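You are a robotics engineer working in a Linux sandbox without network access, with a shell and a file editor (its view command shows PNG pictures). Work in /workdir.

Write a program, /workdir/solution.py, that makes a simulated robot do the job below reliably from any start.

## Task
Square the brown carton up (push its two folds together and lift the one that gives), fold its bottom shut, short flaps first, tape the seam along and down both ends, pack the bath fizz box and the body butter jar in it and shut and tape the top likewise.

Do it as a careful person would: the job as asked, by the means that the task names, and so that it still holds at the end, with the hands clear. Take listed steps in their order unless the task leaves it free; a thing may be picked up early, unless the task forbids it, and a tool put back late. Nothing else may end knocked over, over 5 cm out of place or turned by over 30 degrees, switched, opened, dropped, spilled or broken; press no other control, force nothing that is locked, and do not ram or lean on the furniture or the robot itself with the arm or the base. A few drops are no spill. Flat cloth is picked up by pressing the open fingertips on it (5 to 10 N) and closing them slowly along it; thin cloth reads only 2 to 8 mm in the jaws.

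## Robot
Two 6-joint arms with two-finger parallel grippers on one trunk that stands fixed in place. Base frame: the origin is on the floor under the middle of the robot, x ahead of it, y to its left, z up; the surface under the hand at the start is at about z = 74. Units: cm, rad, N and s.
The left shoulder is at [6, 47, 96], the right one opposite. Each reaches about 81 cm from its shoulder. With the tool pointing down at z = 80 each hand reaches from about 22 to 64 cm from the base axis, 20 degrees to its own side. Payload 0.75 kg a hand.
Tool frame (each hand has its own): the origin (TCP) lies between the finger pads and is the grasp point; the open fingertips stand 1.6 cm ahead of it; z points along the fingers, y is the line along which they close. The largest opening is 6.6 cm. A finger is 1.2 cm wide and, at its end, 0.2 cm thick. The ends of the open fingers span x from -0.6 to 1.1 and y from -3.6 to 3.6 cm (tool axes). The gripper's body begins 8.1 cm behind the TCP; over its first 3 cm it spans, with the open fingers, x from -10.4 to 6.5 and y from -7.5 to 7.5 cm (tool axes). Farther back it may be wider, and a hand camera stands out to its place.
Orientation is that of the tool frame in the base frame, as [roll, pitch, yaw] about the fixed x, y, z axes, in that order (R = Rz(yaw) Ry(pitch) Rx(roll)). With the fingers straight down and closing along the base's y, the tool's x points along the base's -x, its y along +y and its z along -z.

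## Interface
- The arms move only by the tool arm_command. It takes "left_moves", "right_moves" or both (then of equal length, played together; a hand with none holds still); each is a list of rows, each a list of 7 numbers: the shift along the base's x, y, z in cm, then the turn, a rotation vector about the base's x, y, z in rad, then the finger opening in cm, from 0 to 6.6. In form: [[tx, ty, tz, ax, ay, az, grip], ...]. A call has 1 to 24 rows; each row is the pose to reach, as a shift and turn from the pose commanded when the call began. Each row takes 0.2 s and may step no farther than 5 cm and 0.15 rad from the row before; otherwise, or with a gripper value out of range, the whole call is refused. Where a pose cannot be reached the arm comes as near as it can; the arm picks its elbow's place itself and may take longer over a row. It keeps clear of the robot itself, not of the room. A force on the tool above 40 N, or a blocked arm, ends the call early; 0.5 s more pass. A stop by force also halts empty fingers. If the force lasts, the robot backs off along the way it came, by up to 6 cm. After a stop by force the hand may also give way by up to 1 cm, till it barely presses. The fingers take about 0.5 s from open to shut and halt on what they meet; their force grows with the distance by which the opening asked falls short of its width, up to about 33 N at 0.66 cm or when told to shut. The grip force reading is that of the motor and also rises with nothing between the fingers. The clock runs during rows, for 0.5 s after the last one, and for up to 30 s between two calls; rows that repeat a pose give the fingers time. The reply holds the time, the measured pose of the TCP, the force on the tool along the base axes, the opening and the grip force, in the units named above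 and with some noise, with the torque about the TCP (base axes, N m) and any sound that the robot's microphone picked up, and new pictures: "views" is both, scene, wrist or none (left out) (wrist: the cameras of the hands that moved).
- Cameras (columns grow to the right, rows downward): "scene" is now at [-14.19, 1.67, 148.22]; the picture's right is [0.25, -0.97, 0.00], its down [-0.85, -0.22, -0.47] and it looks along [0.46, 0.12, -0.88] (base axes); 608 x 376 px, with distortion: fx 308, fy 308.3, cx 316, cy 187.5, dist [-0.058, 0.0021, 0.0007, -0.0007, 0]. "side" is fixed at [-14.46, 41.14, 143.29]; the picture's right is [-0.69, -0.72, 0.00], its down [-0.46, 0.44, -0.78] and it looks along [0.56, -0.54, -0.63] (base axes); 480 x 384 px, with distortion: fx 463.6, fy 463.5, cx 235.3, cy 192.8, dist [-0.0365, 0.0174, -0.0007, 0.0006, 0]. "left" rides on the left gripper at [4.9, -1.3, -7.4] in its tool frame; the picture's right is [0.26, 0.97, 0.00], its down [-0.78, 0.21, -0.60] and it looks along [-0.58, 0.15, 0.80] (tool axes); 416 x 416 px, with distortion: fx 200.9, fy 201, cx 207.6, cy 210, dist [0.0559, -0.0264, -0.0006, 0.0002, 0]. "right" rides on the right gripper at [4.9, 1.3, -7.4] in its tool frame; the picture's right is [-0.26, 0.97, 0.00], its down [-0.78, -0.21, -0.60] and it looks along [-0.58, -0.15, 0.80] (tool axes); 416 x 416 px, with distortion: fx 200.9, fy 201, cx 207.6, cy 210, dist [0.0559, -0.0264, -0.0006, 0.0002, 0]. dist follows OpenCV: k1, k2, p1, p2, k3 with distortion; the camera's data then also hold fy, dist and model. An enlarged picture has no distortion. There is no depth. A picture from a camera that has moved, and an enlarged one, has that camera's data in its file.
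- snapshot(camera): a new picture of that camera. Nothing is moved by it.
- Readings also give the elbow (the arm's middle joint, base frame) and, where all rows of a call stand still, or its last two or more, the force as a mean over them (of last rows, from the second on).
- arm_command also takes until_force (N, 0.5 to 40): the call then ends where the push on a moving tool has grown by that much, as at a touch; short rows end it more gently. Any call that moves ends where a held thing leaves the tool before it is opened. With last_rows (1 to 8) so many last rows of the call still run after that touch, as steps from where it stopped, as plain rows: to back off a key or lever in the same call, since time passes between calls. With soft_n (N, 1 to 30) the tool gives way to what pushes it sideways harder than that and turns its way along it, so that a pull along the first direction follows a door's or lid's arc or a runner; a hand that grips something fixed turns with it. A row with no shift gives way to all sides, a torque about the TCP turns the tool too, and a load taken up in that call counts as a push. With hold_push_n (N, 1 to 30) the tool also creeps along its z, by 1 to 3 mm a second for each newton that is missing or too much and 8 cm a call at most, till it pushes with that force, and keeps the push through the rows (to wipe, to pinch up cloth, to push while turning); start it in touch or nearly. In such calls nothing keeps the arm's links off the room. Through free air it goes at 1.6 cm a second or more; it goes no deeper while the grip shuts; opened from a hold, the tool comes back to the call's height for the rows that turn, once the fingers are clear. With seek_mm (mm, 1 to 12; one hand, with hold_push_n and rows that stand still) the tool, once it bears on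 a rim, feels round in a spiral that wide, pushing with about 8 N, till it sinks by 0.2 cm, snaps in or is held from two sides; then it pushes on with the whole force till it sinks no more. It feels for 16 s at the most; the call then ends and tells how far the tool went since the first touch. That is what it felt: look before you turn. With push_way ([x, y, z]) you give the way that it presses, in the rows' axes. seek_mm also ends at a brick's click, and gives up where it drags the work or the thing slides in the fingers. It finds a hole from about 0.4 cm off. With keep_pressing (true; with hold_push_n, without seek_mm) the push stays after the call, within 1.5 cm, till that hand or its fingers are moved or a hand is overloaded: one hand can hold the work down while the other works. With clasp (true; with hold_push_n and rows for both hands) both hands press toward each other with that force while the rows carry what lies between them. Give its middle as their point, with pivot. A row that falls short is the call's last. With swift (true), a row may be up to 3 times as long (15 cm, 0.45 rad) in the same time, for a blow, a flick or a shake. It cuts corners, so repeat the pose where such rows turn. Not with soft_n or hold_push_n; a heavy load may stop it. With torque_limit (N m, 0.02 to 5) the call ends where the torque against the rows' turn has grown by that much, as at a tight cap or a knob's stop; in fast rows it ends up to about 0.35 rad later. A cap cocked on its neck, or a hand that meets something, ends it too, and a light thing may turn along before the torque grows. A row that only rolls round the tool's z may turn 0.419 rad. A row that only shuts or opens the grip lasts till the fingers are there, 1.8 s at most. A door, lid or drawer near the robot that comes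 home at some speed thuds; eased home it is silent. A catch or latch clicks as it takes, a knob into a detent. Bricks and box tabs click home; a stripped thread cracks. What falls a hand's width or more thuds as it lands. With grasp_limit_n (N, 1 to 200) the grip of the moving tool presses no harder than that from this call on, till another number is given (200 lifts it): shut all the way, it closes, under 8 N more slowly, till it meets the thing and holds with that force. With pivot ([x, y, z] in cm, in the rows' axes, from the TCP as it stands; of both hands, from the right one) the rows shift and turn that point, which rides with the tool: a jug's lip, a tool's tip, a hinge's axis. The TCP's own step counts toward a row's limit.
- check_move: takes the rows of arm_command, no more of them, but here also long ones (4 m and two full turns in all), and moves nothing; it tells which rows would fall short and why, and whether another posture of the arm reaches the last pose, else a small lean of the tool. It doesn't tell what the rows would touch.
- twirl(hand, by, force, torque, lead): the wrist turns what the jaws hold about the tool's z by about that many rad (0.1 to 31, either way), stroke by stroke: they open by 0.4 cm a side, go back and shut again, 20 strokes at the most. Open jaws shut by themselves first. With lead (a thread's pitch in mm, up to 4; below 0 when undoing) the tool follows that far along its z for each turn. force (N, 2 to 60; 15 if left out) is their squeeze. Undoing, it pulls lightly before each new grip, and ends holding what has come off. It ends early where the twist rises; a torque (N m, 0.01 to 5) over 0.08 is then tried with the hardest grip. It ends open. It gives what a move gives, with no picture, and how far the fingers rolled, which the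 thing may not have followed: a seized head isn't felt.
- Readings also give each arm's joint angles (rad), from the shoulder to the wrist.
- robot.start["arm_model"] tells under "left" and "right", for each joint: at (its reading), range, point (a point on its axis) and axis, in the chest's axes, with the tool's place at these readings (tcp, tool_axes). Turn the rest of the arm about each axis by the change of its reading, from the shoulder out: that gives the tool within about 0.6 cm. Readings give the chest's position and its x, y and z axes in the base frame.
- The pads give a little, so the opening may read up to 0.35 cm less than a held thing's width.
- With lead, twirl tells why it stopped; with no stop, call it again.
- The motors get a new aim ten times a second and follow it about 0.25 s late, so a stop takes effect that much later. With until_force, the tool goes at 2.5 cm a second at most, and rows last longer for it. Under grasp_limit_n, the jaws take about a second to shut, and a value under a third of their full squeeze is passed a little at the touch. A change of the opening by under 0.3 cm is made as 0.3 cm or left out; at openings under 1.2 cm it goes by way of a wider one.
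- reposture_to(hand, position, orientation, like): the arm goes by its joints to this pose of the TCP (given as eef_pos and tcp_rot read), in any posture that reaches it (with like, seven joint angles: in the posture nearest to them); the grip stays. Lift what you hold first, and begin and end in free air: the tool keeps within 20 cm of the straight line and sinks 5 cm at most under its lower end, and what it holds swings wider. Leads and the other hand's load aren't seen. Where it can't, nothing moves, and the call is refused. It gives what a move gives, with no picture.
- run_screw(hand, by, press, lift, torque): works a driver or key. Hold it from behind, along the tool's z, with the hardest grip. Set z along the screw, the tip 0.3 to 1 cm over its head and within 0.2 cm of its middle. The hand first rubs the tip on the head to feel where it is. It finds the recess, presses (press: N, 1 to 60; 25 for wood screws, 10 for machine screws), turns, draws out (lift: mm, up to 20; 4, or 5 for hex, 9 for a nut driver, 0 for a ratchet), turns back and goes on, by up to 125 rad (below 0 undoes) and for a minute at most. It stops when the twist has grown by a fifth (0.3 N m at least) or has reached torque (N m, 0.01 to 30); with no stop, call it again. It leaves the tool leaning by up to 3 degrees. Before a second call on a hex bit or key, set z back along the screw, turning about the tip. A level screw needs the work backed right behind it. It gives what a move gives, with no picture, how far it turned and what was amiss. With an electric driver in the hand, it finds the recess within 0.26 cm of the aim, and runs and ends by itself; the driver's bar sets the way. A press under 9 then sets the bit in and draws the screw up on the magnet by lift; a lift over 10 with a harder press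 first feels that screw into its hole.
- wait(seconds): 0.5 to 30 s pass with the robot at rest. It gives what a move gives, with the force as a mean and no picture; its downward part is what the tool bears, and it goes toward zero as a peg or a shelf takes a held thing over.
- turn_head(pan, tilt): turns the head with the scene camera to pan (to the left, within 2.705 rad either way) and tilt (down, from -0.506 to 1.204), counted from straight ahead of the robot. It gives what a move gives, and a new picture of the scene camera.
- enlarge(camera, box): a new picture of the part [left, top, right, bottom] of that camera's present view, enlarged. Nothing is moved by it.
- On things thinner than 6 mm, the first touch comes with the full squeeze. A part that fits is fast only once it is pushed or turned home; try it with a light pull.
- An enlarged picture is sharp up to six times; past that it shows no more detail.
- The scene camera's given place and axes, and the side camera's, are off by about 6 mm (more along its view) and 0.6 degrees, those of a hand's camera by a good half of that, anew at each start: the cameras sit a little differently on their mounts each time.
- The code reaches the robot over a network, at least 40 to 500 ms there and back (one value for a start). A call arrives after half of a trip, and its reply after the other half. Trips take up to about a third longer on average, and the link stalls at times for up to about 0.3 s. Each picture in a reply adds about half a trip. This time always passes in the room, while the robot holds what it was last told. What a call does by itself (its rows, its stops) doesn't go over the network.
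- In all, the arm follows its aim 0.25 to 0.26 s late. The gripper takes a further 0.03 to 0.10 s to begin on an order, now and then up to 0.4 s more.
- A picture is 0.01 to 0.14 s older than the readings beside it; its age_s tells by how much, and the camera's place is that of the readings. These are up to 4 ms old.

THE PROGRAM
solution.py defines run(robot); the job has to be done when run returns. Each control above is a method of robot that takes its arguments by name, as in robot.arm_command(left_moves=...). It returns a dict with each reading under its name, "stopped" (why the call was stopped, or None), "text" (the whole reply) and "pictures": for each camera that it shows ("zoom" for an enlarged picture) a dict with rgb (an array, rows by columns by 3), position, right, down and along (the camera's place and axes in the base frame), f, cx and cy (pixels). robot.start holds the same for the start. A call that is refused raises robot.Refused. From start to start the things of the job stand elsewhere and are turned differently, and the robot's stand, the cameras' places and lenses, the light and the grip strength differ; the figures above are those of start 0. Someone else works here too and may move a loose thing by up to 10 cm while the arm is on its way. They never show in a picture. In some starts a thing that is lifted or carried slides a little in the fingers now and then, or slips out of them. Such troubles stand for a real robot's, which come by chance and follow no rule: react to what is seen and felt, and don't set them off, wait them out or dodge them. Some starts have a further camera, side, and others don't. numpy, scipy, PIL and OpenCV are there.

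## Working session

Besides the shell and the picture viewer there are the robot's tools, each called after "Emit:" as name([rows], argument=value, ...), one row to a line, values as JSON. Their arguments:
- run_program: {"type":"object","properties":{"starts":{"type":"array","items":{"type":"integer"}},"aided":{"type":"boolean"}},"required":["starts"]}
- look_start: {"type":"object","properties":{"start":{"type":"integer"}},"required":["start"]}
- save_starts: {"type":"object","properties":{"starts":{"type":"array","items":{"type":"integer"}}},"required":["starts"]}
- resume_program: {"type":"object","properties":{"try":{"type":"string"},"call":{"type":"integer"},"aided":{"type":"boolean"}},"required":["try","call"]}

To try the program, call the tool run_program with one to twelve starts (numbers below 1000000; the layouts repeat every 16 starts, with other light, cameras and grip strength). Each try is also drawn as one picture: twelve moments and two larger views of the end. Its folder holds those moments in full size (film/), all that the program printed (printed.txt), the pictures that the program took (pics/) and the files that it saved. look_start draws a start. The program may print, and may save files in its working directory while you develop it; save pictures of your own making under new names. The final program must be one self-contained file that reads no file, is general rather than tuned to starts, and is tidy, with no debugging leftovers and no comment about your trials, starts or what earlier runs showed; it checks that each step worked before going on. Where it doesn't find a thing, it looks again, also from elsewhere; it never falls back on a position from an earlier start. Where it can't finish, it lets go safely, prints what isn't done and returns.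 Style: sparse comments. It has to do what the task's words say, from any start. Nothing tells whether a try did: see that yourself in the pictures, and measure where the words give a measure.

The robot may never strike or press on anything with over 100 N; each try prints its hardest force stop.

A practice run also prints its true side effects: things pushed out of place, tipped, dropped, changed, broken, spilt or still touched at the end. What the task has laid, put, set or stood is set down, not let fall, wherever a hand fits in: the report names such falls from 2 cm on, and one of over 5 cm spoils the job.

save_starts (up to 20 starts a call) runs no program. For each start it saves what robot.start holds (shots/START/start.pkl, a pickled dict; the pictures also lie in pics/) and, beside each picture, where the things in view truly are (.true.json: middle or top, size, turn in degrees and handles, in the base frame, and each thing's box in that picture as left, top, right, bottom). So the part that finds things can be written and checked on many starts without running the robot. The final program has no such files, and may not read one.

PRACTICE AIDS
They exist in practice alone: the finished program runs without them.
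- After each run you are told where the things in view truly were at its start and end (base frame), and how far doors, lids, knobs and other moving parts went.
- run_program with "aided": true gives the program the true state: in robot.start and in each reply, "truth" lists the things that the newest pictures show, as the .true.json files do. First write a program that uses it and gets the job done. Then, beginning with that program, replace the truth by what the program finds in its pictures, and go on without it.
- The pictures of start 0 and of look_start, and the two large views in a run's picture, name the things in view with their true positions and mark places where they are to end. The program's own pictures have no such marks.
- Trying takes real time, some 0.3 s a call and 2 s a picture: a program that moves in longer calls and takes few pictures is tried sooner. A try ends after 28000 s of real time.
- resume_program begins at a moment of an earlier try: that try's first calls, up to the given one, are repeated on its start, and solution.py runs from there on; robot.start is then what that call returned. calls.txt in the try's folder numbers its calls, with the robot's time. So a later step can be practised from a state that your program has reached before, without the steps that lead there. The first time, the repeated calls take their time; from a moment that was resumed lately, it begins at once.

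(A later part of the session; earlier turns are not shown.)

```bash
cd /workdir; cat lg.sh tl.sh ro.py; for s in 22 21; do echo "=== $s"; awk '/^== 9/,/^== 10/' runs/068_start$s/log.txt | grep -v '^  \|Traceback' | cut -c1-190 | grep -v squeeze | head -80; done
```

```text
#!/bin/bash
# lg.sh RUN PATTERN [head N]
grep -E "$2" runs/$1/log.txt | sed -E 's/e1z=[-0-9.]* //; s/ t=[0-9]+//; s/-0\.0/0/g; s/^([a-z]{4})[a-z_]*:/\1:/; s/the force on the tool passed.*//' | cut -c1-${4:-170} | head -${3:-40}
#!/bin/bash
# tl.sh RUN : condensed tape log
sed -E 's/e1z=[-0-9.]* //; s/ t=[0-9]+//; s/-0\.0([, ])/0\1/g; s/ th=[0-9]+//; s/\| r [^ ]* /| /; s/c=//; s/,(85.9|78.5)//; s/o=2.2.(2[5-9]|3.) \|//; s/F\[90 90 90 90\] //; s/^\? //; s/ F=[^ ]*//; s/<module>:0 //; s/ y-?[0-9]+ \|//; s/ +roller / r /; s/heard=//; s/lean=/L/' runs/$1/log.txt | awk '/^>/{gsub(/[ ()]/,""); printf "%-15s", substr($0,2); next}{print}' | cut -c1-${2:-150}
#!/usr/bin/env python3
import sys,re,glob
for d in sys.argv[2:]:
  for f in sorted(glob.glob(f'/workdir/runs/{d}*/log.txt')):
    L=open(f).read().split('\n'); print(f.split('/')[3]); out=[]; on=False; last=None
    for l in L:
        if l.startswith('== '): on=sys.argv[1] in l
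        if not on: continue
        if l.startswith('squeeze'): last=l; continue
        if l.startswith('SEE carton roll_over:3') and '_over:3 ' not in l: out.append('   see '+' '.join(l.split()[3:6])); continue
        if l.startswith('RETRY'): out.append('  RETRY')
        m=re.match(r'roll_over:(\d+)',l)
        if not m or int(m.group(1))<26: continue
        for x in ([last] if last else [])+[l]:
            e=re.findall(r'e=(\S+) F=(\S+)',x); 
            if len(e)<2: continue
            E=[[float(v) for v in a.split(',')] for a,b in e]; F=[[float(v) for v in b.split(',')] for a,b in e]
            c=re.search(r'c=(\S+) y(\S+) th=(\S+)',x); p=re.search(r'pitch=(\S+)',x)
            out.append(f"  {x.split()[0][-5:]} {c.group(1) if c else ''} y{c.group(2) if c else ''} th{c.group(3) if c else ''} p{p.group(1) if p else '-'} pinch={E[0][1]-E[1][1]:.1f} dx={E[0][0]:.1f},{E[1][0]:.1f} F={F[0][1]:.0f},{F[1][1]:.0f}")
        last=None
    print('\n'.join(o for o in out if ':46' not in o and ':47' not in o))
=== 22
== 9 turn_over
SEE carton turn_over:9 33,-6,-0,0,90,90,90,90 err 0.1,-0.2,0.2,-0.9 F-0,-0,0,nan m=0.97,0.01,0.01
SEE stance turn_over:9 33,-6,-0,0,90,90,90,90 err 0.1,-0.2,0.2,-0.9 F-0,-0,0,nan m=0.97,0.01,0.01
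SEE taped turn_over:9 True err  m=0.97,0.01,0.01
roll_over:21 t=384 c=32.6,-6.1,85.9 y-1 th=89 F[90 90 90 90] | l 16.3,20.5,17.9 e=-0.0,-0.1,-0.3 F=-0,-2,5 | r 18.9,-50.4,11.7 e=-0.1,-0.0,-0.1 F=1,-0,6 
roll_over:21 t=392 c=32.6,-6.1,85.9 y-1 th=89 F[90 90 90 90] | l -0.0,15.1,8.9 e=-0.1,0.1,-0.2 F=1,-2,3 | r 0.0,-15.2,9.0 e=-0.1,0.0,-0.1 F=2,0,4 
SEE carton roll_over:22 33,-6,-0,0,90,90,90,90 err 0.1,-0.2,0.3,-0.9 F-0,-0,0,0 m=0.97,0.01,0.01
roll_over:23 t=394 c=32.6,-6.1,85.9 y-1 th=89 F[90 90 90 90] | l 0.2,11.4,-4.7 e=0.1,-0.1,0.2 F=-7,6,5 | r 0.4,-11.7,-4.8 e=0.2,-0.0,0.1 F=-7,-3,6 
roll_over:24 t=395 c=32.6,-6.1,85.9 y-1 th=89 F[90 90 90 90] | l 0.2,11.3,-4.9 e=0.1,-0.2,0.0 F=3,-1,4 | r 0.4,-11.6,-5.0 e=0.2,0.1,-0.1 F=4,1,4 
roll_over:25 t=396 c=32.6,-6.1,85.9 y-1 th=89 F[90 90 90 90] | l 0.2,9.2,-5.0 e=0.1,0.0,-0.1 F=-6,8,4 | r 0.2,-9.2,-4.9 e=0.1,0.2,-0.0 F=-7,-4,5 
roll_over:30 t=401 c=32.0,-6.2,87.3 y4 th=89 F[90 90 90 90] pitch=-80 | l 1.6,8.5,-3.0 e=0.3,0.7,-1.1 F=-2,12,-10 | r 0.2,-8.3,-2.1 e=0.2,-0.4,-0.2 F=9,-7,-8 
roll_over:33 t=403 c=32.3,-6.2,91.4 y1 th=89 F[90 90 90 90] pitch=-60 | l 1.3,8.5,1.3 e=0.1,0.6,-0.7 F=-3,11,-8 | r 0.5,-8.2,2.0 e=0.5,-0.5,-0.1 F=9,-7,-9 
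roll_over:33 t=405 c=32.7,-6.0,91.1 y180 th=89 e1z=0.86 pitch=-30 | l 34.4,2.6,91.0 e=0.4,0.8,-0.9 F=-10,18,2 | r 32.9,-14.2,91.5 e=0.7,-0.5,-0.3 F=4,-10,3 
roll_over:33 t=407 c=33.3,-6.0,86.8 y171 th=89 e1z=1.00 | l 35.7,2.7,87.3 e=0.7,0.9,-0.5 F=-8,17,4 | r 32.7,-14.0,87.5 e=0.3,-0.5,-0.3 F=3,-10,3 
roll_over:33 t=409 c=33.7,-5.9,87.3 y164 th=89 e1z=0.93 pitch=21 | l 36.6,2.8,88.4 e=0.6,0.9,-0.7 F=-6,14,4 | r 33.0,-13.9,88.6 e=0.3,-0.4,-0.5 F=6,-6,-13 
roll_over:33 t=411 c=34.2,-5.8,85.8 y163 th=89 e1z=0.85 pitch=32 | l 37.9,2.6,86.2 e=0.5,0.8,-0.7 F=-9,13,4 | r 33.6,-13.9,86.7 e=0.2,-0.4,-0.2 F=-10,-11,5 
roll_over:33 t=413 c=32.3,-4.9,78.7 y-16 th=89 F[1 -0 0 0] | l 4.9,8.6,-2.3 e=0.4,0.4,-0.7 F=-10,13,4 | r 4.1,-8.0,-1.8 e=0.0,-0.2,-0.1 F=-7,-6,8 
roll_over:36 t=414 c=32.2,-5.0,78.8 y-16 th=89 F[1 -0 0 0] pitch=88 | l 5.3,8.6,-2.6 e=0.6,0.2,-0.4 F=4,6,4 | r 4.5,-8.0,-2.5 e=0.2,-0.4,-0.3 F=-9,-9,8 
roll_over:36 t=414 c=32.2,-5.0,78.8 y-16 th=89 F[1 -0 0 0] pitch=88 | l 5.3,8.7,-3.0 e=0.6,0.2,-0.4 F=2,6,4 | r 4.5,-8.0,-2.8 e=0.3,-0.4,-0.2 F=-10,-10,8 
roll_over:47 t=416 c=32.2,-4.9,78.5 y-16 th=89 F[1 -0 0 0] | l 4.8,11.3,-2.5 e=-0.0,-0.2,0.1 F=11,-10,-7 | r 4.2,-10.9,-2.8 e=0.0,0.0,-0.2 F=7,4,-10 
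roll_over:48 t=418 c=32.2,-4.9,78.5 y-16 th=89 F[1 -0 0 0] | l 4.9,15.5,13.2 e=-0.1,0.0,0.1 F=-1,-0,-6 | r 4.2,-14.7,13.3 e=0.1,0.1,0.2 F=4,3,-5 
roll_over:49 t=420 c=32.2,-4.9,78.5 y-16 th=89 F[1 -0 0 0] | l 17.2,13.0,30.2 e=-0.1,-0.0,-0.0 F=13,-9,-1 | r 18.9,-16.7,16.7 e=-0.1,0.1,0.1 F=0,-2,-6 
roll_over:49 t=426 c=32.2,-4.9,78.5 y-16 th=89 F[1 -0 0 0] | l -11.0,22.7,23.3 e=-0.1,-0.0,0.3 F=9,-9,4 | r 2.7,-24.1,23.1 e=-0.1,-0.2,0.0 F=-0,0,-8 
SEE carton turn_over:11 32,-5,-16,0,90,90,90,90 err 0.0,-0.3,0.1,-0.9 F89,90,90,90 WRONG ROLL m=0.94,0.02,0.03
SEE stance turn_over:11 32,-5,-16,0,90,90,90,90 err 0.0,-0.3,0.1,-0.9 F89,90,90,90 WRONG ROLL m=0.94,0.02,0.03
SEE taped turn_over:11 False err  m=0.94,0.02,0.03
<run_path>.Trouble: the carton does not stand top up in its place

retreat:-764 t=430 c=32.2,-4.9,78.5 y-16 th=89 F[1 -0 0 0] | l -11.3,22.6,27.3 e=-0.3,-0.0,0.0 F=-7,8,-9 
retreat:-763 t=430 c=32.2,-4.9,78.5 y-16 th=89 F[1 -0 0 0] | l -11.3,22.6,27.3 e=-0.3,-0.0,0.0 F=-8,8,-9 
retreat:-764 t=432 c=32.2,-4.9,78.5 y-16 th=89 F[1 -0 0 0] | r 2.8,-25.3,27.2 e=-0.1,-0.1,0.2 F=-0,2,-8 
retreat:-763 t=433 c=32.2,-4.9,78.5 y-16 th=89 F[1 -0 0 0] | r 2.7,-25.3,27.2 e=-0.1,-0.1,0.2 F=-1,1,-8 
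retreat:-759 t=435 c=32.2,-4.9,78.5 y-16 th=89 F[1 -0 0 0] | l -11.0,22.6,23.2 e=-0.0,-0.1,0.2 F=8,-10,6 
retreat:-759 t=436 c=32.2,-4.9,78.5 y-16 th=89 F[1 -0 0 0] | r 2.6,-24.0,23.0 e=-0.1,-0.1,-0.1 F=2,-0,6 
SEE carton turn_over:9 32,-5,-16,0,90,90,90,90 err 0.0,-0.3,0.0,-0.9 F89,90,90,90 WRONG ROLL m=0.94,0.02,0.03
SEE stance turn_over:9 32,-5,-16,0,90,90,90,90 err 0.0,-0.3,0.0,-0.9 F89,90,90,90 WRONG ROLL m=0.94,0.02,0.03
SEE taped turn_over:9 False err  m=0.94,0.02,0.03
roll_over:21 t=441 c=32.2,-4.9,78.5 y-16 th=89 F[1 -0 0 0] | l 15.6,21.3,29.0 e=-0.1,-0.2,-0.3 F=-0,-1,4 | r 19.5,-21.6,15.7 e=-0.1,-0.0,-0.0 F=2,2,7 
roll_over:21 t=447 c=32.2,-4.9,78.5 y-16 th=89 F[1 -0 0 0] | l 0.0,15.0,10.8 e=-0.0,0.0,-0.3 F=1,-1,4 | r -0.1,-15.4,11.0 e=-0.2,0.0,-0.1 F=1,2,4 
SEE carton roll_over:22 32,-5,-16,0,0,0,0,0 err 0.0,-0.3,0.0,-0.9 F-1,0,-0,-0 m=0.94,0.01,0.03
roll_over:23 t=449 c=32.2,-4.9,78.5 y-16 th=89 F[1 -0 0 0] | l 0.4,11.3,-2.2 e=0.2,-0.2,0.7 F=-7,7,8 | r 0.3,-11.6,-2.6 e=0.3,0.2,0.3 F=-4,-3,7 
roll_over:24 t=450 c=32.2,-4.9,78.5 y-16 th=89 F[1 -0 0 0] | l 0.5,11.1,-2.3 e=0.3,-0.4,0.6 F=6,-3,12 | r 0.1,-11.8,-2.9 e=0.0,0.1,-0.0 F=4,4,2 
roll_over:25 t=451 c=32.2,-4.9,78.5 y-16 th=89 F[1 -0 0 0] | l 0.5,9.4,-2.9 e=0.5,0.1,0.0 F=-6,10,10 | r 0.1,-9.7,-3.3 e=-0.0,-0.1,-0.4 F=-5,-5,7 
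roll_over:30 t=459 c=32.1,-5.0,78.9 y-14 th=89 F[1 -0 0 0] pitch=87 | l 0.9,8.7,-1.0 e=0.9,1.4,-1.1 F=4,15,-9 | r -0.1,-7.9,-0.9 e=-0.1,-0.6,-0.9 F=2,-10,-13 
roll_over:33 t=461 c=32.2,-4.9,79.1 y-14 th=89 F[1 -0 0 0] pitch=85 | l 1.6,8.7,-1.3 e=0.8,1.4,-1.4 F=-9,22,2 | r 0.6,-7.8,-0.7 e=0.0,-0.6,-0.7 F=-10,-15,2 
roll_over:33 t=462 c=32.2,-4.9,79.2 y-14 th=89 F[1 -0 0 0] pitch=85 | l 2.3,8.7,-1.3 e=0.7,1.4,-1.4 F=-9,20,2 | r 1.2,-7.8,-0.7 e=-0.0,-0.5,-0.8 F=-11,-16,8 
roll_over:33 t=463 c=32.2,-4.9,79.3 y-14 th=89 F[1 -0 0 0] pitch=84 | l 3.0,8.6,-1.4 e=0.7,1.4,-1.5 F=-10,20,3 | r 1.9,-7.8,-0.7 e=-0.1,-0.5,-0.7 F=-11,-15,7 
roll_over:33 t=464 c=32.2,-4.8,79.2 y-14 th=89 F[1 -0 0 0] pitch=84 | l 3.9,8.6,-1.4 e=0.8,1.4,-1.4 F=-10,20,1 | r 2.8,-7.8,-0.7 e=-0.0,-0.5,-0.7 F=-11,-16,8 
roll_over:33 t=466 c=32.2,-4.7,79.3 y-14 th=89 F[1 -0 0 0] pitch=84 | l 4.6,8.6,-1.6 e=0.7,1.4,-1.3 F=-10,19,2 | r 3.5,-7.8,-0.8 e=0.0,-0.5,-0.6 F=-11,-14,9 
roll_over:33 t=467 c=32.2,-4.4,79.4 y-14 th=89 F[1 -0 0 0] pitch=83 | l 5.3,8.5,-3.1 e=0.7,1.5,-1.4 F=-9,20,2 | r 4.2,-7.9,-2.1 e=0.0,-0.4,-0.5 F=-10,-13,8 
roll_over:36 t=468 c=32.2,-4.4,79.2 y-15 th=89 F[1 -0 0 0] pitch=84 | l 5.6,8.5,-3.5 e=1.0,1.4,-1.2 F=-6,18,4 | r 4.4,-8.0,-2.7 e=0.0,-0.5,-0.5 F=-8,-14,10 
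roll_over:36 t=469 c=32.2,-4.3,79.2 y-15 th=89 F[1 -0 0 0] pitch=84 | l 5.7,8.5,-3.9 e=1.0,1.4,-1.3 F=-7,17,4 | r 4.3,-8.1,-3.1 e=-0.0,-0.5,-0.5 F=-8,-12,10 
roll_over:47 t=471 c=31.9,-4.7,78.5 y-16 th=89 F[1 -0 0 0] | l 5.1,11.2,-2.6 e=-0.1,-0.1,0.0 F=12,-8,-7 | r 4.4,-10.8,-2.5 e=0.1,0.2,0.1 F=6,4,-11 
roll_over:48 t=472 c=31.9,-4.7,78.5 y-16 th=89 F[1 -0 0 0] | l 5.2,15.4,13.3 e=-0.1,0.1,0.3 F=-2,0,-6 | r 4.2,-14.9,13.1 e=0.0,0.2,-0.0 F=-2,-1,-8 
roll_over:49 t=474 c=31.9,-4.7,78.5 y-16 th=89 F[1 -0 0 0] | l 17.4,12.7,30.3 e=-0.2,0.0,0.0 F=13,-8,-0 | r 19.0,-17.1,16.7 e=-0.1,0.1,0.2 F=1,-3,-6 
roll_over:49 t=480 c=31.9,-4.7,78.5 y-16 th=89 F[1 -0 0 0] | l -10.7,22.6,23.5 e=-0.2,-0.0,0.5 F=8,-9,4 | r 2.7,-24.0,23.1 e=-0.0,0.1,0.0 F=1,-0,-7 
SEE carton turn_over:11 32,-5,-16,0,90,90,90,90 err -0.1,-0.2,-0.2,-0.9 F89,90,90,90 WRONG ROLL m=0.93,0.02,0.05
SEE stance turn_over:11 32,-5,-16,0,90,90,90,90 err -0.1,-0.2,-0.2,-0.9 F89,90,90,90 WRONG ROLL m=0.93,0.02,0.05
SEE taped turn_over:11 False err  m=0.93,0.02,0.05
<run_path>.Trouble: the carton does not stand top up in its place

retreat:-764 t=484 c=31.9,-4.7,78.5 y-16 th=89 F[1 -0 0 0] | l -11.0,22.4,27.6 e=-0.3,-0.1,0.1 F=-7,9,-9 
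retreat:-763 t=484 c=31.9,-4.7,78.5 y-16 th=89 F[1 -0 0 0] | l -11.0,22.4,27.6 e=-0.2,-0.2,0.1 F=-7,10,-9 
retreat:-764 t=486 c=31.9,-4.7,78.5 y-16 th=89 F[1 -0 0 0] | r 2.7,-25.1,27.2 e=-0.2,-0.0,0.2 F=1,0,-7 
retreat:-763 t=487 c=31.9,-4.7,78.5 y-16 th=89 F[1 -0 0 0] | r 2.7,-25.1,27.3 e=-0.2,-0.0,0.3 F=-0,0,-8 
retreat:-759 t=489 c=31.9,-4.7,78.5 y-16 th=89 F[1 -0 0 0] | l -10.5,22.6,23.1 e=-0.0,-0.1,0.1 F=8,-11,6 
retreat:-759 t=491 c=31.9,-4.7,78.5 y-16 th=89 F[1 -0 0 0] | r 2.8,-24.1,23.1 e=0.0,-0.0,0.0 F=1,-1,7 
SEE carton turn_over:9 32,-5,-16,0,90,90,90,90 err -0.1,-0.3,-0.4,-0.9 F89,90,90,90 WRONG ROLL m=0.93,0.02,0.05
SEE stance turn_over:9 32,-5,-16,0,90,90,90,90 err -0.1,-0.3,-0.4,-0.9 F89,90,90,90 WRONG ROLL m=0.93,0.02,0.05
SEE taped turn_over:9 False err  m=0.93,0.02,0.05
roll_over:21 t=495 c=31.9,-4.7,78.5 y-16 th=89 F[1 -0 0 0] | l 15.8,21.3,28.9 e=-0.0,0.0,-0.3 F=-0,-2,4 | r 19.3,-21.8,15.5 e=-0.0,-0.2,-0.1 F=0,1,6 
roll_over:21 t=500 c=31.9,-4.7,78.5 y-16 th=89 F[1 -0 0 0] | l 0.0,15.0,10.8 e=-0.1,-0.0,-0.3 F=-1,-1,2 | r -0.1,-15.2,11.2 e=0.1,0.1,0.1 F=1,2,5 
SEE carton roll_over:22 32,-5,-16,0,0,0,0,0 err 0.0,-0.3,-0.4,-0.9 F-1,0,-0,-0 m=0.94,0.01,0.05
roll_over:23 t=503 c=31.9,-4.7,78.5 y-16 th=89 F[1 -0 0 0] | l 0.3,11.4,-2.8 e=0.2,-0.2,0.1 F=-8,7,6 | r 0.2,-11.5,-2.8 e=0.4,0.2,0.1 F=-3,-3,8 
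roll_over:24 t=504 c=31.9,-4.7,78.5 y-16 th=89 F[1 -0 0 0] | l 0.4,11.4,-2.9 e=0.2,-0.2,-0.0 F=10,-8,-2 | r 0.2,-11.6,-2.8 e=0.3,0.1,0.1 F=5,3,2 
roll_over:25 t=505 c=31.9,-4.7,78.5 y-16 th=89 F[1 -0 0 0] | l 0.1,9.3,-3.0 e=0.1,0.0,-0.1 F=-8,8,4 | r -0.0,-9.5,-3.0 e=0.0,-0.0,-0.1 F=-5,-4,6 
roll_over:30 t=513 c=31.9,-4.8,79.0 y-14 th=89 F[1 -0 0 0] pitch=86 | l 0.6,8.7,-1.0 e=0.7,1.3,-1.1 F=4,13,-9 | r -0.2,-7.9,-0.8 e=-0.0,-0.7,-0.9 F=2,-12,-12 
roll_over:33 t=515 c=31.9,-4.8,79.0 y-14 th=89 F[1 -0 0 0] pitch=86 | l 1.5,8.7,-0.8 e=0.8,1.4,-0.8 F=-10,20,2 | r 0.5,-7.9,-0.6 e=-0.1,-0.6,-0.6 F=-10,-15,5 
roll_over:33 t=516 c=31.9,-4.7,79.0 y-14 th=89 F[1 -0 0 0] pitch=87 | l 2.4,8.7,-0.7 e=0.9,1.4,-0.8 F=-8,21,2 | r 1.3,-7.9,-0.6 e=-0.2,-0.6,-0.6 F=-11,-16,8 
roll_over:33 t=517 c=31.9,-4.6,79.0 y-14 th=89 F[1 -0 0 0] pitch=86 | l 3.3,8.7,-0.8 e=0.9,1.5,-0.9 F=-8,20,2 | r 2.0,-7.8,-0.5 e=-0.1,-0.5,-0.5 F=-11,-15,7 
=== 21
== 9 turn_over
SEE carton turn_over:9 32,-7,-13,0,90,90,90,90 err 0.0,-0.3,0.2,-0.2 F-0,0,0,0 m=0.95,0.01,0.01
SEE stance turn_over:9 32,-7,-13,0,90,90,90,90 err 0.0,-0.3,0.2,-0.2 F-0,0,0,0 m=0.95,0.01,0.01
SEE taped turn_over:9 True err  m=0.95,0.01,0.01
roll_over:21 t=464 c=31.9,-6.8,85.9 y-13 th=90 F[90 90 90 90] | l 15.5,23.7,20.3 e=0.1,0.1,-0.4 F=-2,-0,3 | r 25.2,-41.9,9.4 e=-0.1,0.2,-0.0 F=0,0,6 
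roll_over:21 t=472 c=31.9,-6.8,85.9 y-13 th=90 F[90 90 90 90] | l 0.1,15.0,8.7 e=0.1,0.0,-0.4 F=1,-4,4 | r -0.4,-15.3,8.6 e=-0.5,0.0,-0.5 F=2,1,4 
SEE carton roll_over:22 32,-7,-13,0,90,90,90,90 err 0.0,-0.3,0.3,-0.2 F-0,0,0,0 m=0.95,0.01,0.01
roll_over:23 t=475 c=31.9,-6.8,85.9 y-13 th=90 F[90 90 90 90] | l 0.2,11.6,-5.1 e=0.2,0.1,-0.2 F=-8,7,5 | r 0.4,-11.5,-5.0 e=0.3,0.1,-0.1 F=-5,-3,8 
roll_over:24 t=476 c=31.9,-6.8,85.9 y-13 th=90 F[90 90 90 90] | l 0.1,11.2,-5.1 e=-0.0,-0.3,-0.2 F=10,-6,-6 | r 0.3,-11.6,-5.0 e=0.2,0.1,-0.1 F=6,2,-10 
roll_over:25 t=477 c=31.9,-6.8,85.9 y-13 th=90 F[90 90 90 90] | l -0.0,8.8,-4.8 e=-0.2,-0.3,0.1 F=-7,9,5 | r 0.3,-9.3,-5.0 e=0.2,0.1,-0.1 F=-5,-4,4 
roll_over:30 t=483 c=31.7,-7.0,87.2 y-14 th=90 F[90 90 90 90] pitch=-80 | l 0.5,8.4,-2.9 e=0.5,0.5,-1.0 F=1,9,-10 | r 0.1,-7.7,-2.4 e=-0.2,-0.1,-0.4 F=3,-6,-10 
roll_over:33 t=485 c=32.6,-6.4,92.7 y-14 th=90 F[90 90 90 90] pitch=-58 | l -0.1,8.2,1.5 e=0.3,0.5,-0.6 F=-1,5,-8 | r -0.3,-7.8,2.1 e=0.2,-0.2,0.0 F=2,-5,-8 
roll_over:33 t=487 c=33.8,-6.0,93.6 y177 th=90 e1z=0.87 pitch=-30 | l 34.7,2.1,91.7 e=0.2,0.5,-0.1 F=-10,11,2 | r 30.9,-13.2,91.8 e=0.2,-0.2,-0.0 F=4,-4,5 
roll_over:33 t=489 c=36.0,-6.0,89.7 y171 th=90 e1z=1.00 | l 35.7,2.5,87.9 e=0.3,0.3,0.1 F=-10,11,3 | r 31.4,-12.7,87.8 e=0.2,-0.2,-0.0 F=-3,-8,7 
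roll_over:33 t=491 c=38.0,-5.5,83.8 y-15 th=90 F[1 -0 -0 0] pitch=85 | l -3.4,7.9,6.8 e=0.4,0.3,0.1 F=-10,9,3 | r -4.1,-7.9,6.2 e=0.1,-0.1,-0.5 F=-3,-7,-12 
roll_over:33 t=493 c=37.6,-5.4,81.4 y-19 th=90 F[1 0 -0 0] pitch=72 | l -2.3,8.4,4.7 e=0.6,0.3,0.2 F=-6,8,4 | r -2.4,-7.6,4.2 e=-0.2,-0.2,-0.3 F=-9,-8,5 
roll_over:33 t=495 c=39.5,-5.6,78.5 y-22 th=90 F[1 0 -0 0] | l -3.0,8.3,0.6 e=0.9,-0.2,2.1 F=-8,18,23 | r -3.0,-7.8,-2.0 e=-0.2,-0.4,-0.4 F=-9,-13,8 
roll_over:36 t=496 c=39.7,-5.7,78.5 y-22 th=90 F[1 0 -0 0] | l -3.0,8.4,0.6 e=1.0,-0.3,2.7 F=-12,23,25 | r -3.1,-7.8,-2.6 e=-0.2,-0.5,-0.4 F=-9,-13,9 
roll_over:47 t=498 c=39.7,-5.7,78.5 y-22 th=90 F[1 0 -0 0] | l -4.1,11.5,-1.4 e=0.3,-0.2,0.8 F=7,-6,-2 | r -2.8,-10.7,-2.3 e=0.0,0.0,-0.1 F=5,4,-9 
roll_over:48 t=499 c=39.7,-5.7,78.5 y-22 th=90 F[1 0 -0 0] | l -4.9,15.6,13.2 e=-0.2,0.1,0.1 F=-2,-0,-6 | r -2.5,-14.4,12.9 e=0.1,0.3,-0.2 F=1,1,-6 
roll_over:49 t=502 c=39.7,-5.7,78.5 y-22 th=90 F[1 0 -0 0] | l 8.3,14.0,30.0 e=-0.1,-0.3,-0.0 F=11,-6,-2 | r 11.5,-15.1,16.3 e=-0.1,0.1,0.0 F=2,-3,-7 
roll_over:49 t=508 c=39.7,-5.7,78.5 y-22 th=90 F[1 0 -0 0] | l -20.5,19.2,23.4 e=-0.1,-0.2,0.4 F=7,-9,2 | r -2.3,-25.7,23.5 e=-0.2,-0.1,0.4 F=1,0,-6 
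SEE carton turn_over:11 40,-6,-21,0,90,90,90,90 err 0.2,-0.3,0.9,-0.2 F89,90,90,90 WRONG ROLL m=0.98,0.01,0.17
SEE stance turn_over:11 40,-6,-21,0,90,90,90,90 err 0.2,-0.3,0.9,-0.2 F89,90,90,90 WRONG ROLL m=0.98,0.01,0.17
SEE taped turn_over:11 False err  m=0.98,0.01,0.17
<run_path>.Trouble: the carton does not stand top up in its place

retreat:-764 t=512 c=39.7,-5.7,78.5 y-22 th=90 F[1 0 -0 0] | l -20.7,19.0,27.4 e=-0.2,-0.1,0.0 F=-7,9,-9 
retreat:-763 t=513 c=39.7,-5.7,78.5 y-22 th=90 F[1 0 -0 0] | l -20.7,19.0,27.4 e=-0.2,-0.1,0.1 F=-7,10,-9 
retreat:-764 t=515 c=39.7,-5.7,78.5 y-22 th=90 F[1 0 -0 0] | r -2.4,-26.8,27.8 e=-0.4,0.1,0.3 F=1,1,-6 
retreat:-763 t=516 c=39.7,-5.7,78.5 y-22 th=90 F[1 0 -0 0] | r -2.4,-26.8,27.9 e=-0.3,0.1,0.5 F=1,2,-7 
retreat:-759 t=518 c=39.7,-5.7,78.5 y-22 th=90 F[1 0 -0 0] | l -20.7,19.3,23.3 e=-0.2,-0.0,0.3 F=8,-9,6 
retreat:-759 t=520 c=39.7,-5.7,78.5 y-22 th=90 F[1 0 -0 0] | r -2.4,-25.6,23.2 e=-0.2,0.1,0.2 F=1,-1,5 
SEE carton turn_over:9 40,-6,-21,0,90,90,90,90 err 0.2,-0.3,0.9,-0.2 F89,90,90,90 WRONG ROLL m=0.98,0.01,0.17
SEE stance turn_over:9 40,-6,-21,0,90,90,90,90 err 0.2,-0.3,0.9,-0.2 F89,90,90,90 WRONG ROLL m=0.98,0.01,0.17
SEE taped turn_over:9 False err  m=0.98,0.01,0.17
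roll_over:21 t=525 c=39.7,-5.7,78.5 y-22 th=90 F[1 0 -0 0] | l 10.6,20.6,33.0 e=-0.1,0.0,-0.1 F=-11,8,-2 | r 16.9,-21.3,16.1 e=0.0,-0.2,-0.3 F=-1,1,4 
roll_over:21 t=531 c=39.7,-5.7,78.5 y-22 th=90 F[1 0 -0 0] | l 0.1,15.4,11.1 e=0.1,0.2,-0.0 F=-15,9,-2 | r 0.6,-15.1,11.3 e=0.1,0.1,0.2 F=1,3,3 
SEE carton roll_over:22 40,-6,-22,0,0,0,0,0 err 0.4,-0.3,0.3,-0.2 F-1,-0,0,0 m=0.99,0.00,0.17
roll_over:23 t=534 c=39.7,-5.7,78.5 y-22 th=90 F[1 0 -0 0] | l -0.2,11.6,-3.1 e=-0.3,0.1,-0.2 F=-12,9,4 | r 0.6,-11.5,-2.7 e=0.2,0.2,0.2 F=-4,-3,8 
roll_over:24 t=534 c=39.7,-5.7,78.5 y-22 th=90 F[1 0 -0 0] | l -0.0,11.5,-3.1 e=-0.2,-0.0,-0.2 F=-9,6,2 | r 0.4,-11.7,-2.9 e=-0.0,0.1,-0.0 F=5,2,3 
roll_over:25 t=536 c=39.7,-5.7,78.5 y-22 th=90 F[1 0 -0 0] | l 0.3,9.3,-3.0 e=0.1,-0.1,-0.1 F=-12,10,4 | r 0.5,-9.4,-3.0 e=0.0,0.0,-0.1 F=-6,-4,5 
roll_over:30 t=546 c=39.5,-5.2,78.5 y-25 th=90 F[1 0 -0 0] | l 1.4,8.3,0.4 e=1.7,1.1,0.3 F=18,-3,-6 | r 1.1,-7.8,-0.6 e=-0.3,-0.4,-0.7 F=1,-5,-10 
roll_over:33 t=547 c=39.5,-5.2,78.5 y-25 th=90 F[1 0 -0 0] | l 0.1,8.4,-0.4 e=1.2,1.3,-0.5 F=20,-3,-6 | r 0.6,-7.8,-0.5 e=-0.2,-0.4,-0.6 F=5,-4,-9 
roll_over:33 t=549 c=39.6,-5.2,78.7 y-24 th=90 F[1 0 -0 0] | l -0.5,8.4,-0.4 e=1.3,1.4,-0.4 F=18,-2,-6 | r -0.3,-7.7,-0.2 e=-0.1,-0.4,-0.3 F=4,-6,-8 
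roll_over:33 t=550 c=39.7,-5.1,78.6 y-23 th=90 F[1 0 -0 0] | l -1.2,8.4,-0.3 e=1.3,1.3,-0.4 F=19,-2,-6 | r -0.8,-7.7,-0.2 e=-0.0,-0.4,-0.3 F=2,-6,-7 
roll_over:33 t=551 c=39.8,-5.0,78.6 y-23 th=90 F[1 0 -0 0] | l -1.8,8.4,-0.3 e=1.4,1.3,-0.3 F=18,-1,-5 | r -1.8,-7.8,-0.3 e=-0.2,-0.4,-0.4 F=3,-6,-7 
roll_over:33 t=553 c=39.8,-5.0,78.5 y-23 th=90 F[1 0 -0 0] | l -2.6,8.3,-0.5 e=1.3,1.3,-0.3 F=18,0,-5 | r -2.3,-7.8,-0.6 e=-0.2,-0.5,-0.4 F=-5,-13,8 
roll_over:33 t=554 c=40.0,-4.9,78.6 y-22 th=90 F[1 0 -0 0] | l -3.2,8.4,-1.9 e=1.4,1.3,-0.3 F=11,8,0 | r -3.0,-7.8,-2.2 e=-0.1,-0.5,-0.5 F=-9,-15,8 
roll_over:36 t=555 c=40.0,-4.8,78.8 y-21 th=90 F[1 0 -0 0] pitch=87 | l -3.4,8.4,-3.0 e=1.2,1.4,-0.8 F=7,9,3 | r -3.2,-7.8,-2.7 e=-0.1,-0.4,-0.5 F=-8,-14,8 
roll_over:36 t=556 c=40.1,-4.8,78.9 y-21 th=90 F[1 0 -0 0] pitch=87 | l -3.5,8.4,-3.5 e=1.1,1.5,-0.9 F=5,11,3 | r -3.2,-7.8,-3.0 e=-0.1,-0.4,-0.4 F=-8,-14,9 
roll_over:47 t=558 c=39.9,-5.2,78.5 y-20 th=90 F[1 0 -0 0] | l -4.0,11.1,-2.6 e=-0.0,-0.1,0.0 F=10,-9,-8 | r -3.2,-11.2,-2.6 e=-0.0,-0.0,-0.0 F=5,4,-11 
roll_over:48 t=560 c=39.9,-5.2,78.5 y-20 th=90 F[1 0 -0 0] | l -4.0,15.0,13.5 e=0.1,-0.3,0.4 F=0,-1,-7 | r -3.0,-15.1,13.2 e=0.0,0.0,0.1 F=2,0,-8 
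roll_over:49 t=562 c=39.9,-5.2,78.5 y-20 th=90 F[1 0 -0 0] | l 8.7,13.4,30.1 e=-0.1,-0.1,0.1 F=14,-9,0 | r 11.2,-16.0,16.4 e=0.1,0.1,0.2 F=2,-2,-6 
roll_over:49 t=569 c=39.9,-5.2,78.5 y-20 th=90 F[1 0 -0 0] | l -20.2,19.3,23.2 e=-0.4,-0.0,0.2 F=6,-7,2 | r -3.0,-26.1,23.5 e=-0.1,-0.1,0.4 F=0,1,-6 
SEE carton turn_over:11 40,-6,-19,0,90,90,90,90 err 0.2,-0.3,0.9,-0.2 F89,90,90,90 WRONG ROLL m=0.98,0.01,0.17
SEE stance turn_over:11 40,-6,-19,0,90,90,90,90 err 0.2,-0.3,0.9,-0.2 F89,90,90,90 WRONG ROLL m=0.98,0.01,0.17
SEE taped turn_over:11 False err  m=0.98,0.01,0.17
<run_path>.Trouble: the carton does not stand top up in its place

retreat:-764 t=573 c=39.9,-5.2,78.5 y-20 th=90 F[1 0 -0 0] | l -20.3,19.1,27.2 e=-0.2,-0.2,0.0 F=-6,9,-10 
retreat:-763 t=574 c=39.9,-5.2,78.5 y-20 th=90 F[1 0 -0 0] | l -20.4,19.2,27.3 e=-0.2,-0.1,0.1 F=-6,8,-7 
retreat:-764 t=576 c=39.9,-5.2,78.5 y-20 th=90 F[1 0 -0 0] | r -2.7,-27.2,27.6 e=-0.1,-0.1,0.3 F=0,0,-6 
retreat:-763 t=577 c=39.9,-5.2,78.5 y-20 th=90 F[1 0 -0 0] | r -2.7,-27.3,27.8 e=-0.1,-0.1,0.4 F=0,1,-8 
retreat:-759 t=579 c=39.9,-5.2,78.5 y-20 th=90 F[1 0 -0 0] | l -19.8,19.5,23.2 e=0.0,-0.0,0.2 F=8,-11,5 
retreat:-759 t=581 c=39.9,-5.2,78.5 y-20 th=90 F[1 0 -0 0] | r -3.1,-26.1,23.0 e=-0.1,0.0,-0.0 F=1,-1,5 
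SEE carton turn_over:9 40,-6,-19,0,90,90,90,90 err 0.2,-0.3,1.0,-0.2 F89,90,90,90 WRONG ROLL m=0.98,0.01,0.17
SEE stance turn_over:9 40,-6,-19,0,90,90,90,90 err 0.2,-0.3,1.0,-0.2 F89,90,90,90 WRONG ROLL m=0.98,0.01,0.17
SEE taped turn_over:9 False err  m=0.98,0.01,0.17
roll_over:21 t=586 c=39.9,-5.2,78.5 y-20 th=90 F[1 0 -0 0] | l 11.3,20.1,32.6 e=0.2,-0.3,0.0 F=-9,8,-0 | r 16.6,-22.0,16.9 e=-0.2,-0.1,0.0 F=1,2,5 
roll_over:21 t=592 c=39.9,-5.2,78.5 y-20 th=90 F[1 0 -0 0] | l 0.1,15.3,11.0 e=0.1,0.1,-0.1 F=-14,8,-2 | r 0.7,-15.3,11.2 e=0.1,-0.0,0.1 F=0,3,4 
SEE carton roll_over:22 40,-6,-20,0,0,0,0,0 err 0.4,-0.3,0.3,-0.2 F-1,-0,0,0 m=0.99,0.00,0.17
roll_over:23 t=595 c=39.9,-5.2,78.5 y-20 th=90 F[1 0 -0 0] | l 0.1,11.4,-2.9 e=-0.1,-0.2,-0.0 F=-11,8,4 | r 0.8,-11.6,-2.6 e=0.3,0.1,0.3 F=-4,-3,6 
roll_over:24 t=596 c=39.9,-5.2,78.5 y-20 th=90 F[1 0 -0 0] | l 0.2,11.7,-3.2 e=0.1,0.0,-0.3 F=10,-7,-2 | r 0.6,-11.6,-2.9 e=0.2,0.1,0.0 F=4,0,3 
roll_over:25 t=597 c=39.9,-5.2,78.5 y-20 th=90 F[1 0 -0 0] | l 0.3,9.2,-2.9 e=0.0,-0.1,-0.0 F=-12,10,4 | r 0.6,-9.3,-3.2 e=0.1,0.1,-0.3 F=-6,-5,5 
roll_over:30 t=607 c=39.6,-4.8,78.5 y-23 th=90 F[1 0 -0 0] | l 0.8,8.4,-0.4 e=1.2,1.4,-0.5 F=2,10,-7 | r 1.0,-7.8,-0.7 e=-0.3,-0.3,-0.8 F=2,-5,-11 
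roll_over:33 t=609 c=39.6,-4.7,78.6 y-23 th=90 F[0 0 -0 0] | l 0.4,8.4,-0.4 e=1.5,1.4,-0.4 F=20,-2,-6 | r 0.7,-7.7,-0.4 e=-0.1,-0.4,-0.5 F=5,-6,-9 
roll_over:33 t=610 c=39.7,-4.7,78.7 y-23 th=90 F[0 0 -0 0] pitch=88 | l -0.3,8.4,-0.4 e=1.5,1.4,-0.5 F=20,-0,-6 | r -0.2,-7.7,-0.3 e=-0.1,-0.3,-0.4 F=4,-5,-10 
roll_over:33 t=611 c=39.8,-4.7,78.7 y-23 th=90 F[0 0 -0 0] pitch=88 | l -0.8,8.5,-0.3 e=1.6,1.4,-0.4 F=20,0,-5 | r -0.8,-7.7,-0.4 e=-0.1,-0.2,-0.5 F=4,-7,-10 
roll_over:33 t=613 c=39.8,-4.7,78.7 y-22 th=90 F[0 0 -0 0] | l -1.6,8.4,-0.2 e=1.5,1.4,-0.3 F=18,0,-5 | r -1.5,-7.7,-0.3 e=-0.0,-0.3,-0.4 F=4,-7,-11 
```

View /workdir/runs/068_start16/film.png

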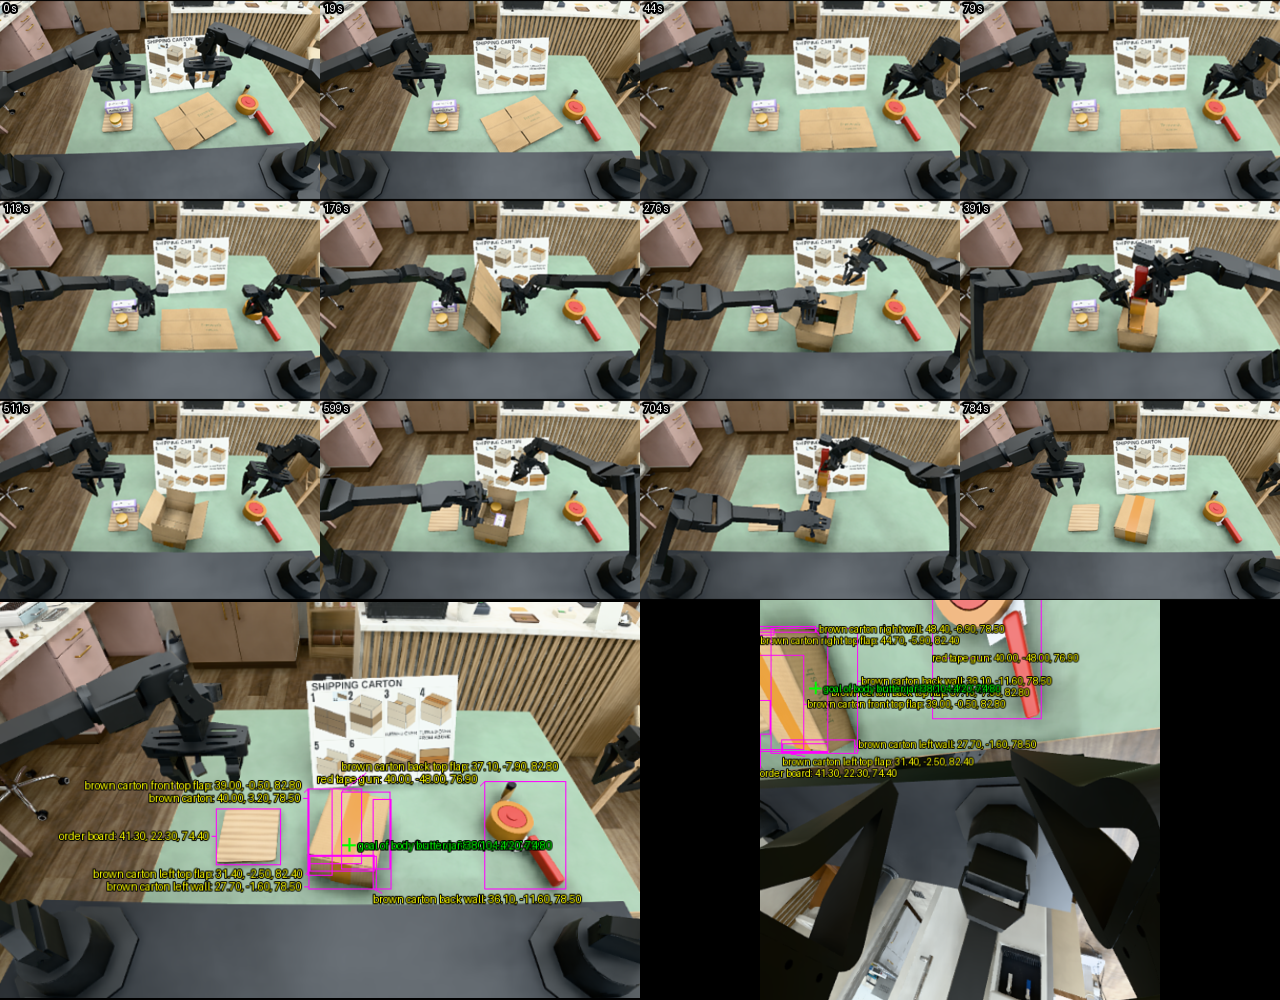

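```bash
cd /workdir && cat mv.py; ./mv.py 068 | cut -c1-170
```

```text
#!/usr/bin/env python3
"""mv.py RUN.. : where the standing carton moved"""
import sys,re,glob
for d in sys.argv[1:]:
  for f in sorted(glob.glob(f'/workdir/runs/{d}*/log.txt')):
    out=[]; last=None; st=0
    for l in open(f):
        if l.startswith('== '): st=int(l.split()[1])
        m=re.match(r'(\S+) t=\d+ c=([-\d.]+),([-\d.]+),\S+ y(\S+) th=(\S+)',l)
        if not m or st<2: continue
        c=[float(x) for x in m.groups()[1:]]
        if st in(2,9): last=c; continue
        if last and (abs(c[0]-last[0])+abs(c[1]-last[1])>0.7 or abs(c[2]-last[2])>2.5):
            out.append(f"{st}.{m.group(1)[:4]+m.group(1)[m.group(1).rfind('_' if '_' in m.group(1) else ':'):]} {c[0]-last[0]:.1f},{c[1]-last[1]:.1f},{c[2]-last[2]:.0f}>{c[0]:.0f}"); last=c
    print(f.split('/')[3],' | '.join(out))
068_start16 4.fold_flaps:10 0.7,0.1,-1>33 | 5.fold_flap:12 0.3,1.1,4>33 | 7.take_gun:3 -0.3,-0.5,2>33 | 7.tape:68 0.4,-0.5,1>34 | 13.make_room:10 1.3,-0.8,2>37 | 15.fold_
068_start19 3.spla:13 -0.2,-0.6,-1>32 | 4.fold_flaps:10 0.5,0.6,-3>32 | 7.tape:68 2.3,-0.6,6>35 | 7.tape:68 0.6,-0.2,1>35 | 12.pick:14 0.7,-0.9,-4>40 | 12.rele:2 0.5,0.6,
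068_start21 3.spla:13 -0.2,-1.1,0>31 | 4.fold_flaps:10 0.3,0.7,-4>32 | 5.fold_flap:12 0.4,0.7,1>32 | 5.fold_flap:18 -0.4,-0.5,2>32 | 7.tape:62 -0.2,-0.8,1>32 | 7.tape:70 
068_start22 3.spla:13 -0.1,-0.6,1>32 | 4.fold_flaps:8 -0.7,0.1,1>32 | 4.fold_flaps:10 0.8,-0.2,1>32 | 5.fold_flap:10 0.1,0.7,2>32 | 5.fold_flap:12 0.2,0.8,4>33 | 5.fold_f
068_start26 4.fold_flaps:8 -0.1,0.2,3>32 | 4.fold_flaps:10 0.4,0.4,-4>33 | 5.fold_flap:12 0.2,0.8,3>33 | 7.tape:62 -0.1,-0.6,0>33 | 12.rele:2 0.3,0.7,3>37 | 15.fold_flaps
068_start28 4.fold_flaps:8 -0.7,-0.1,0>32 | 4.fold_flaps:10 0.7,0.5,-4>32 | 5.fold_flap:10 -0.1,0.9,0>32 | 5.fold_flap:12 0.2,0.4,3>32 | 5.fold_flap:18 -0.3,-0.5,1>32 | 6
```

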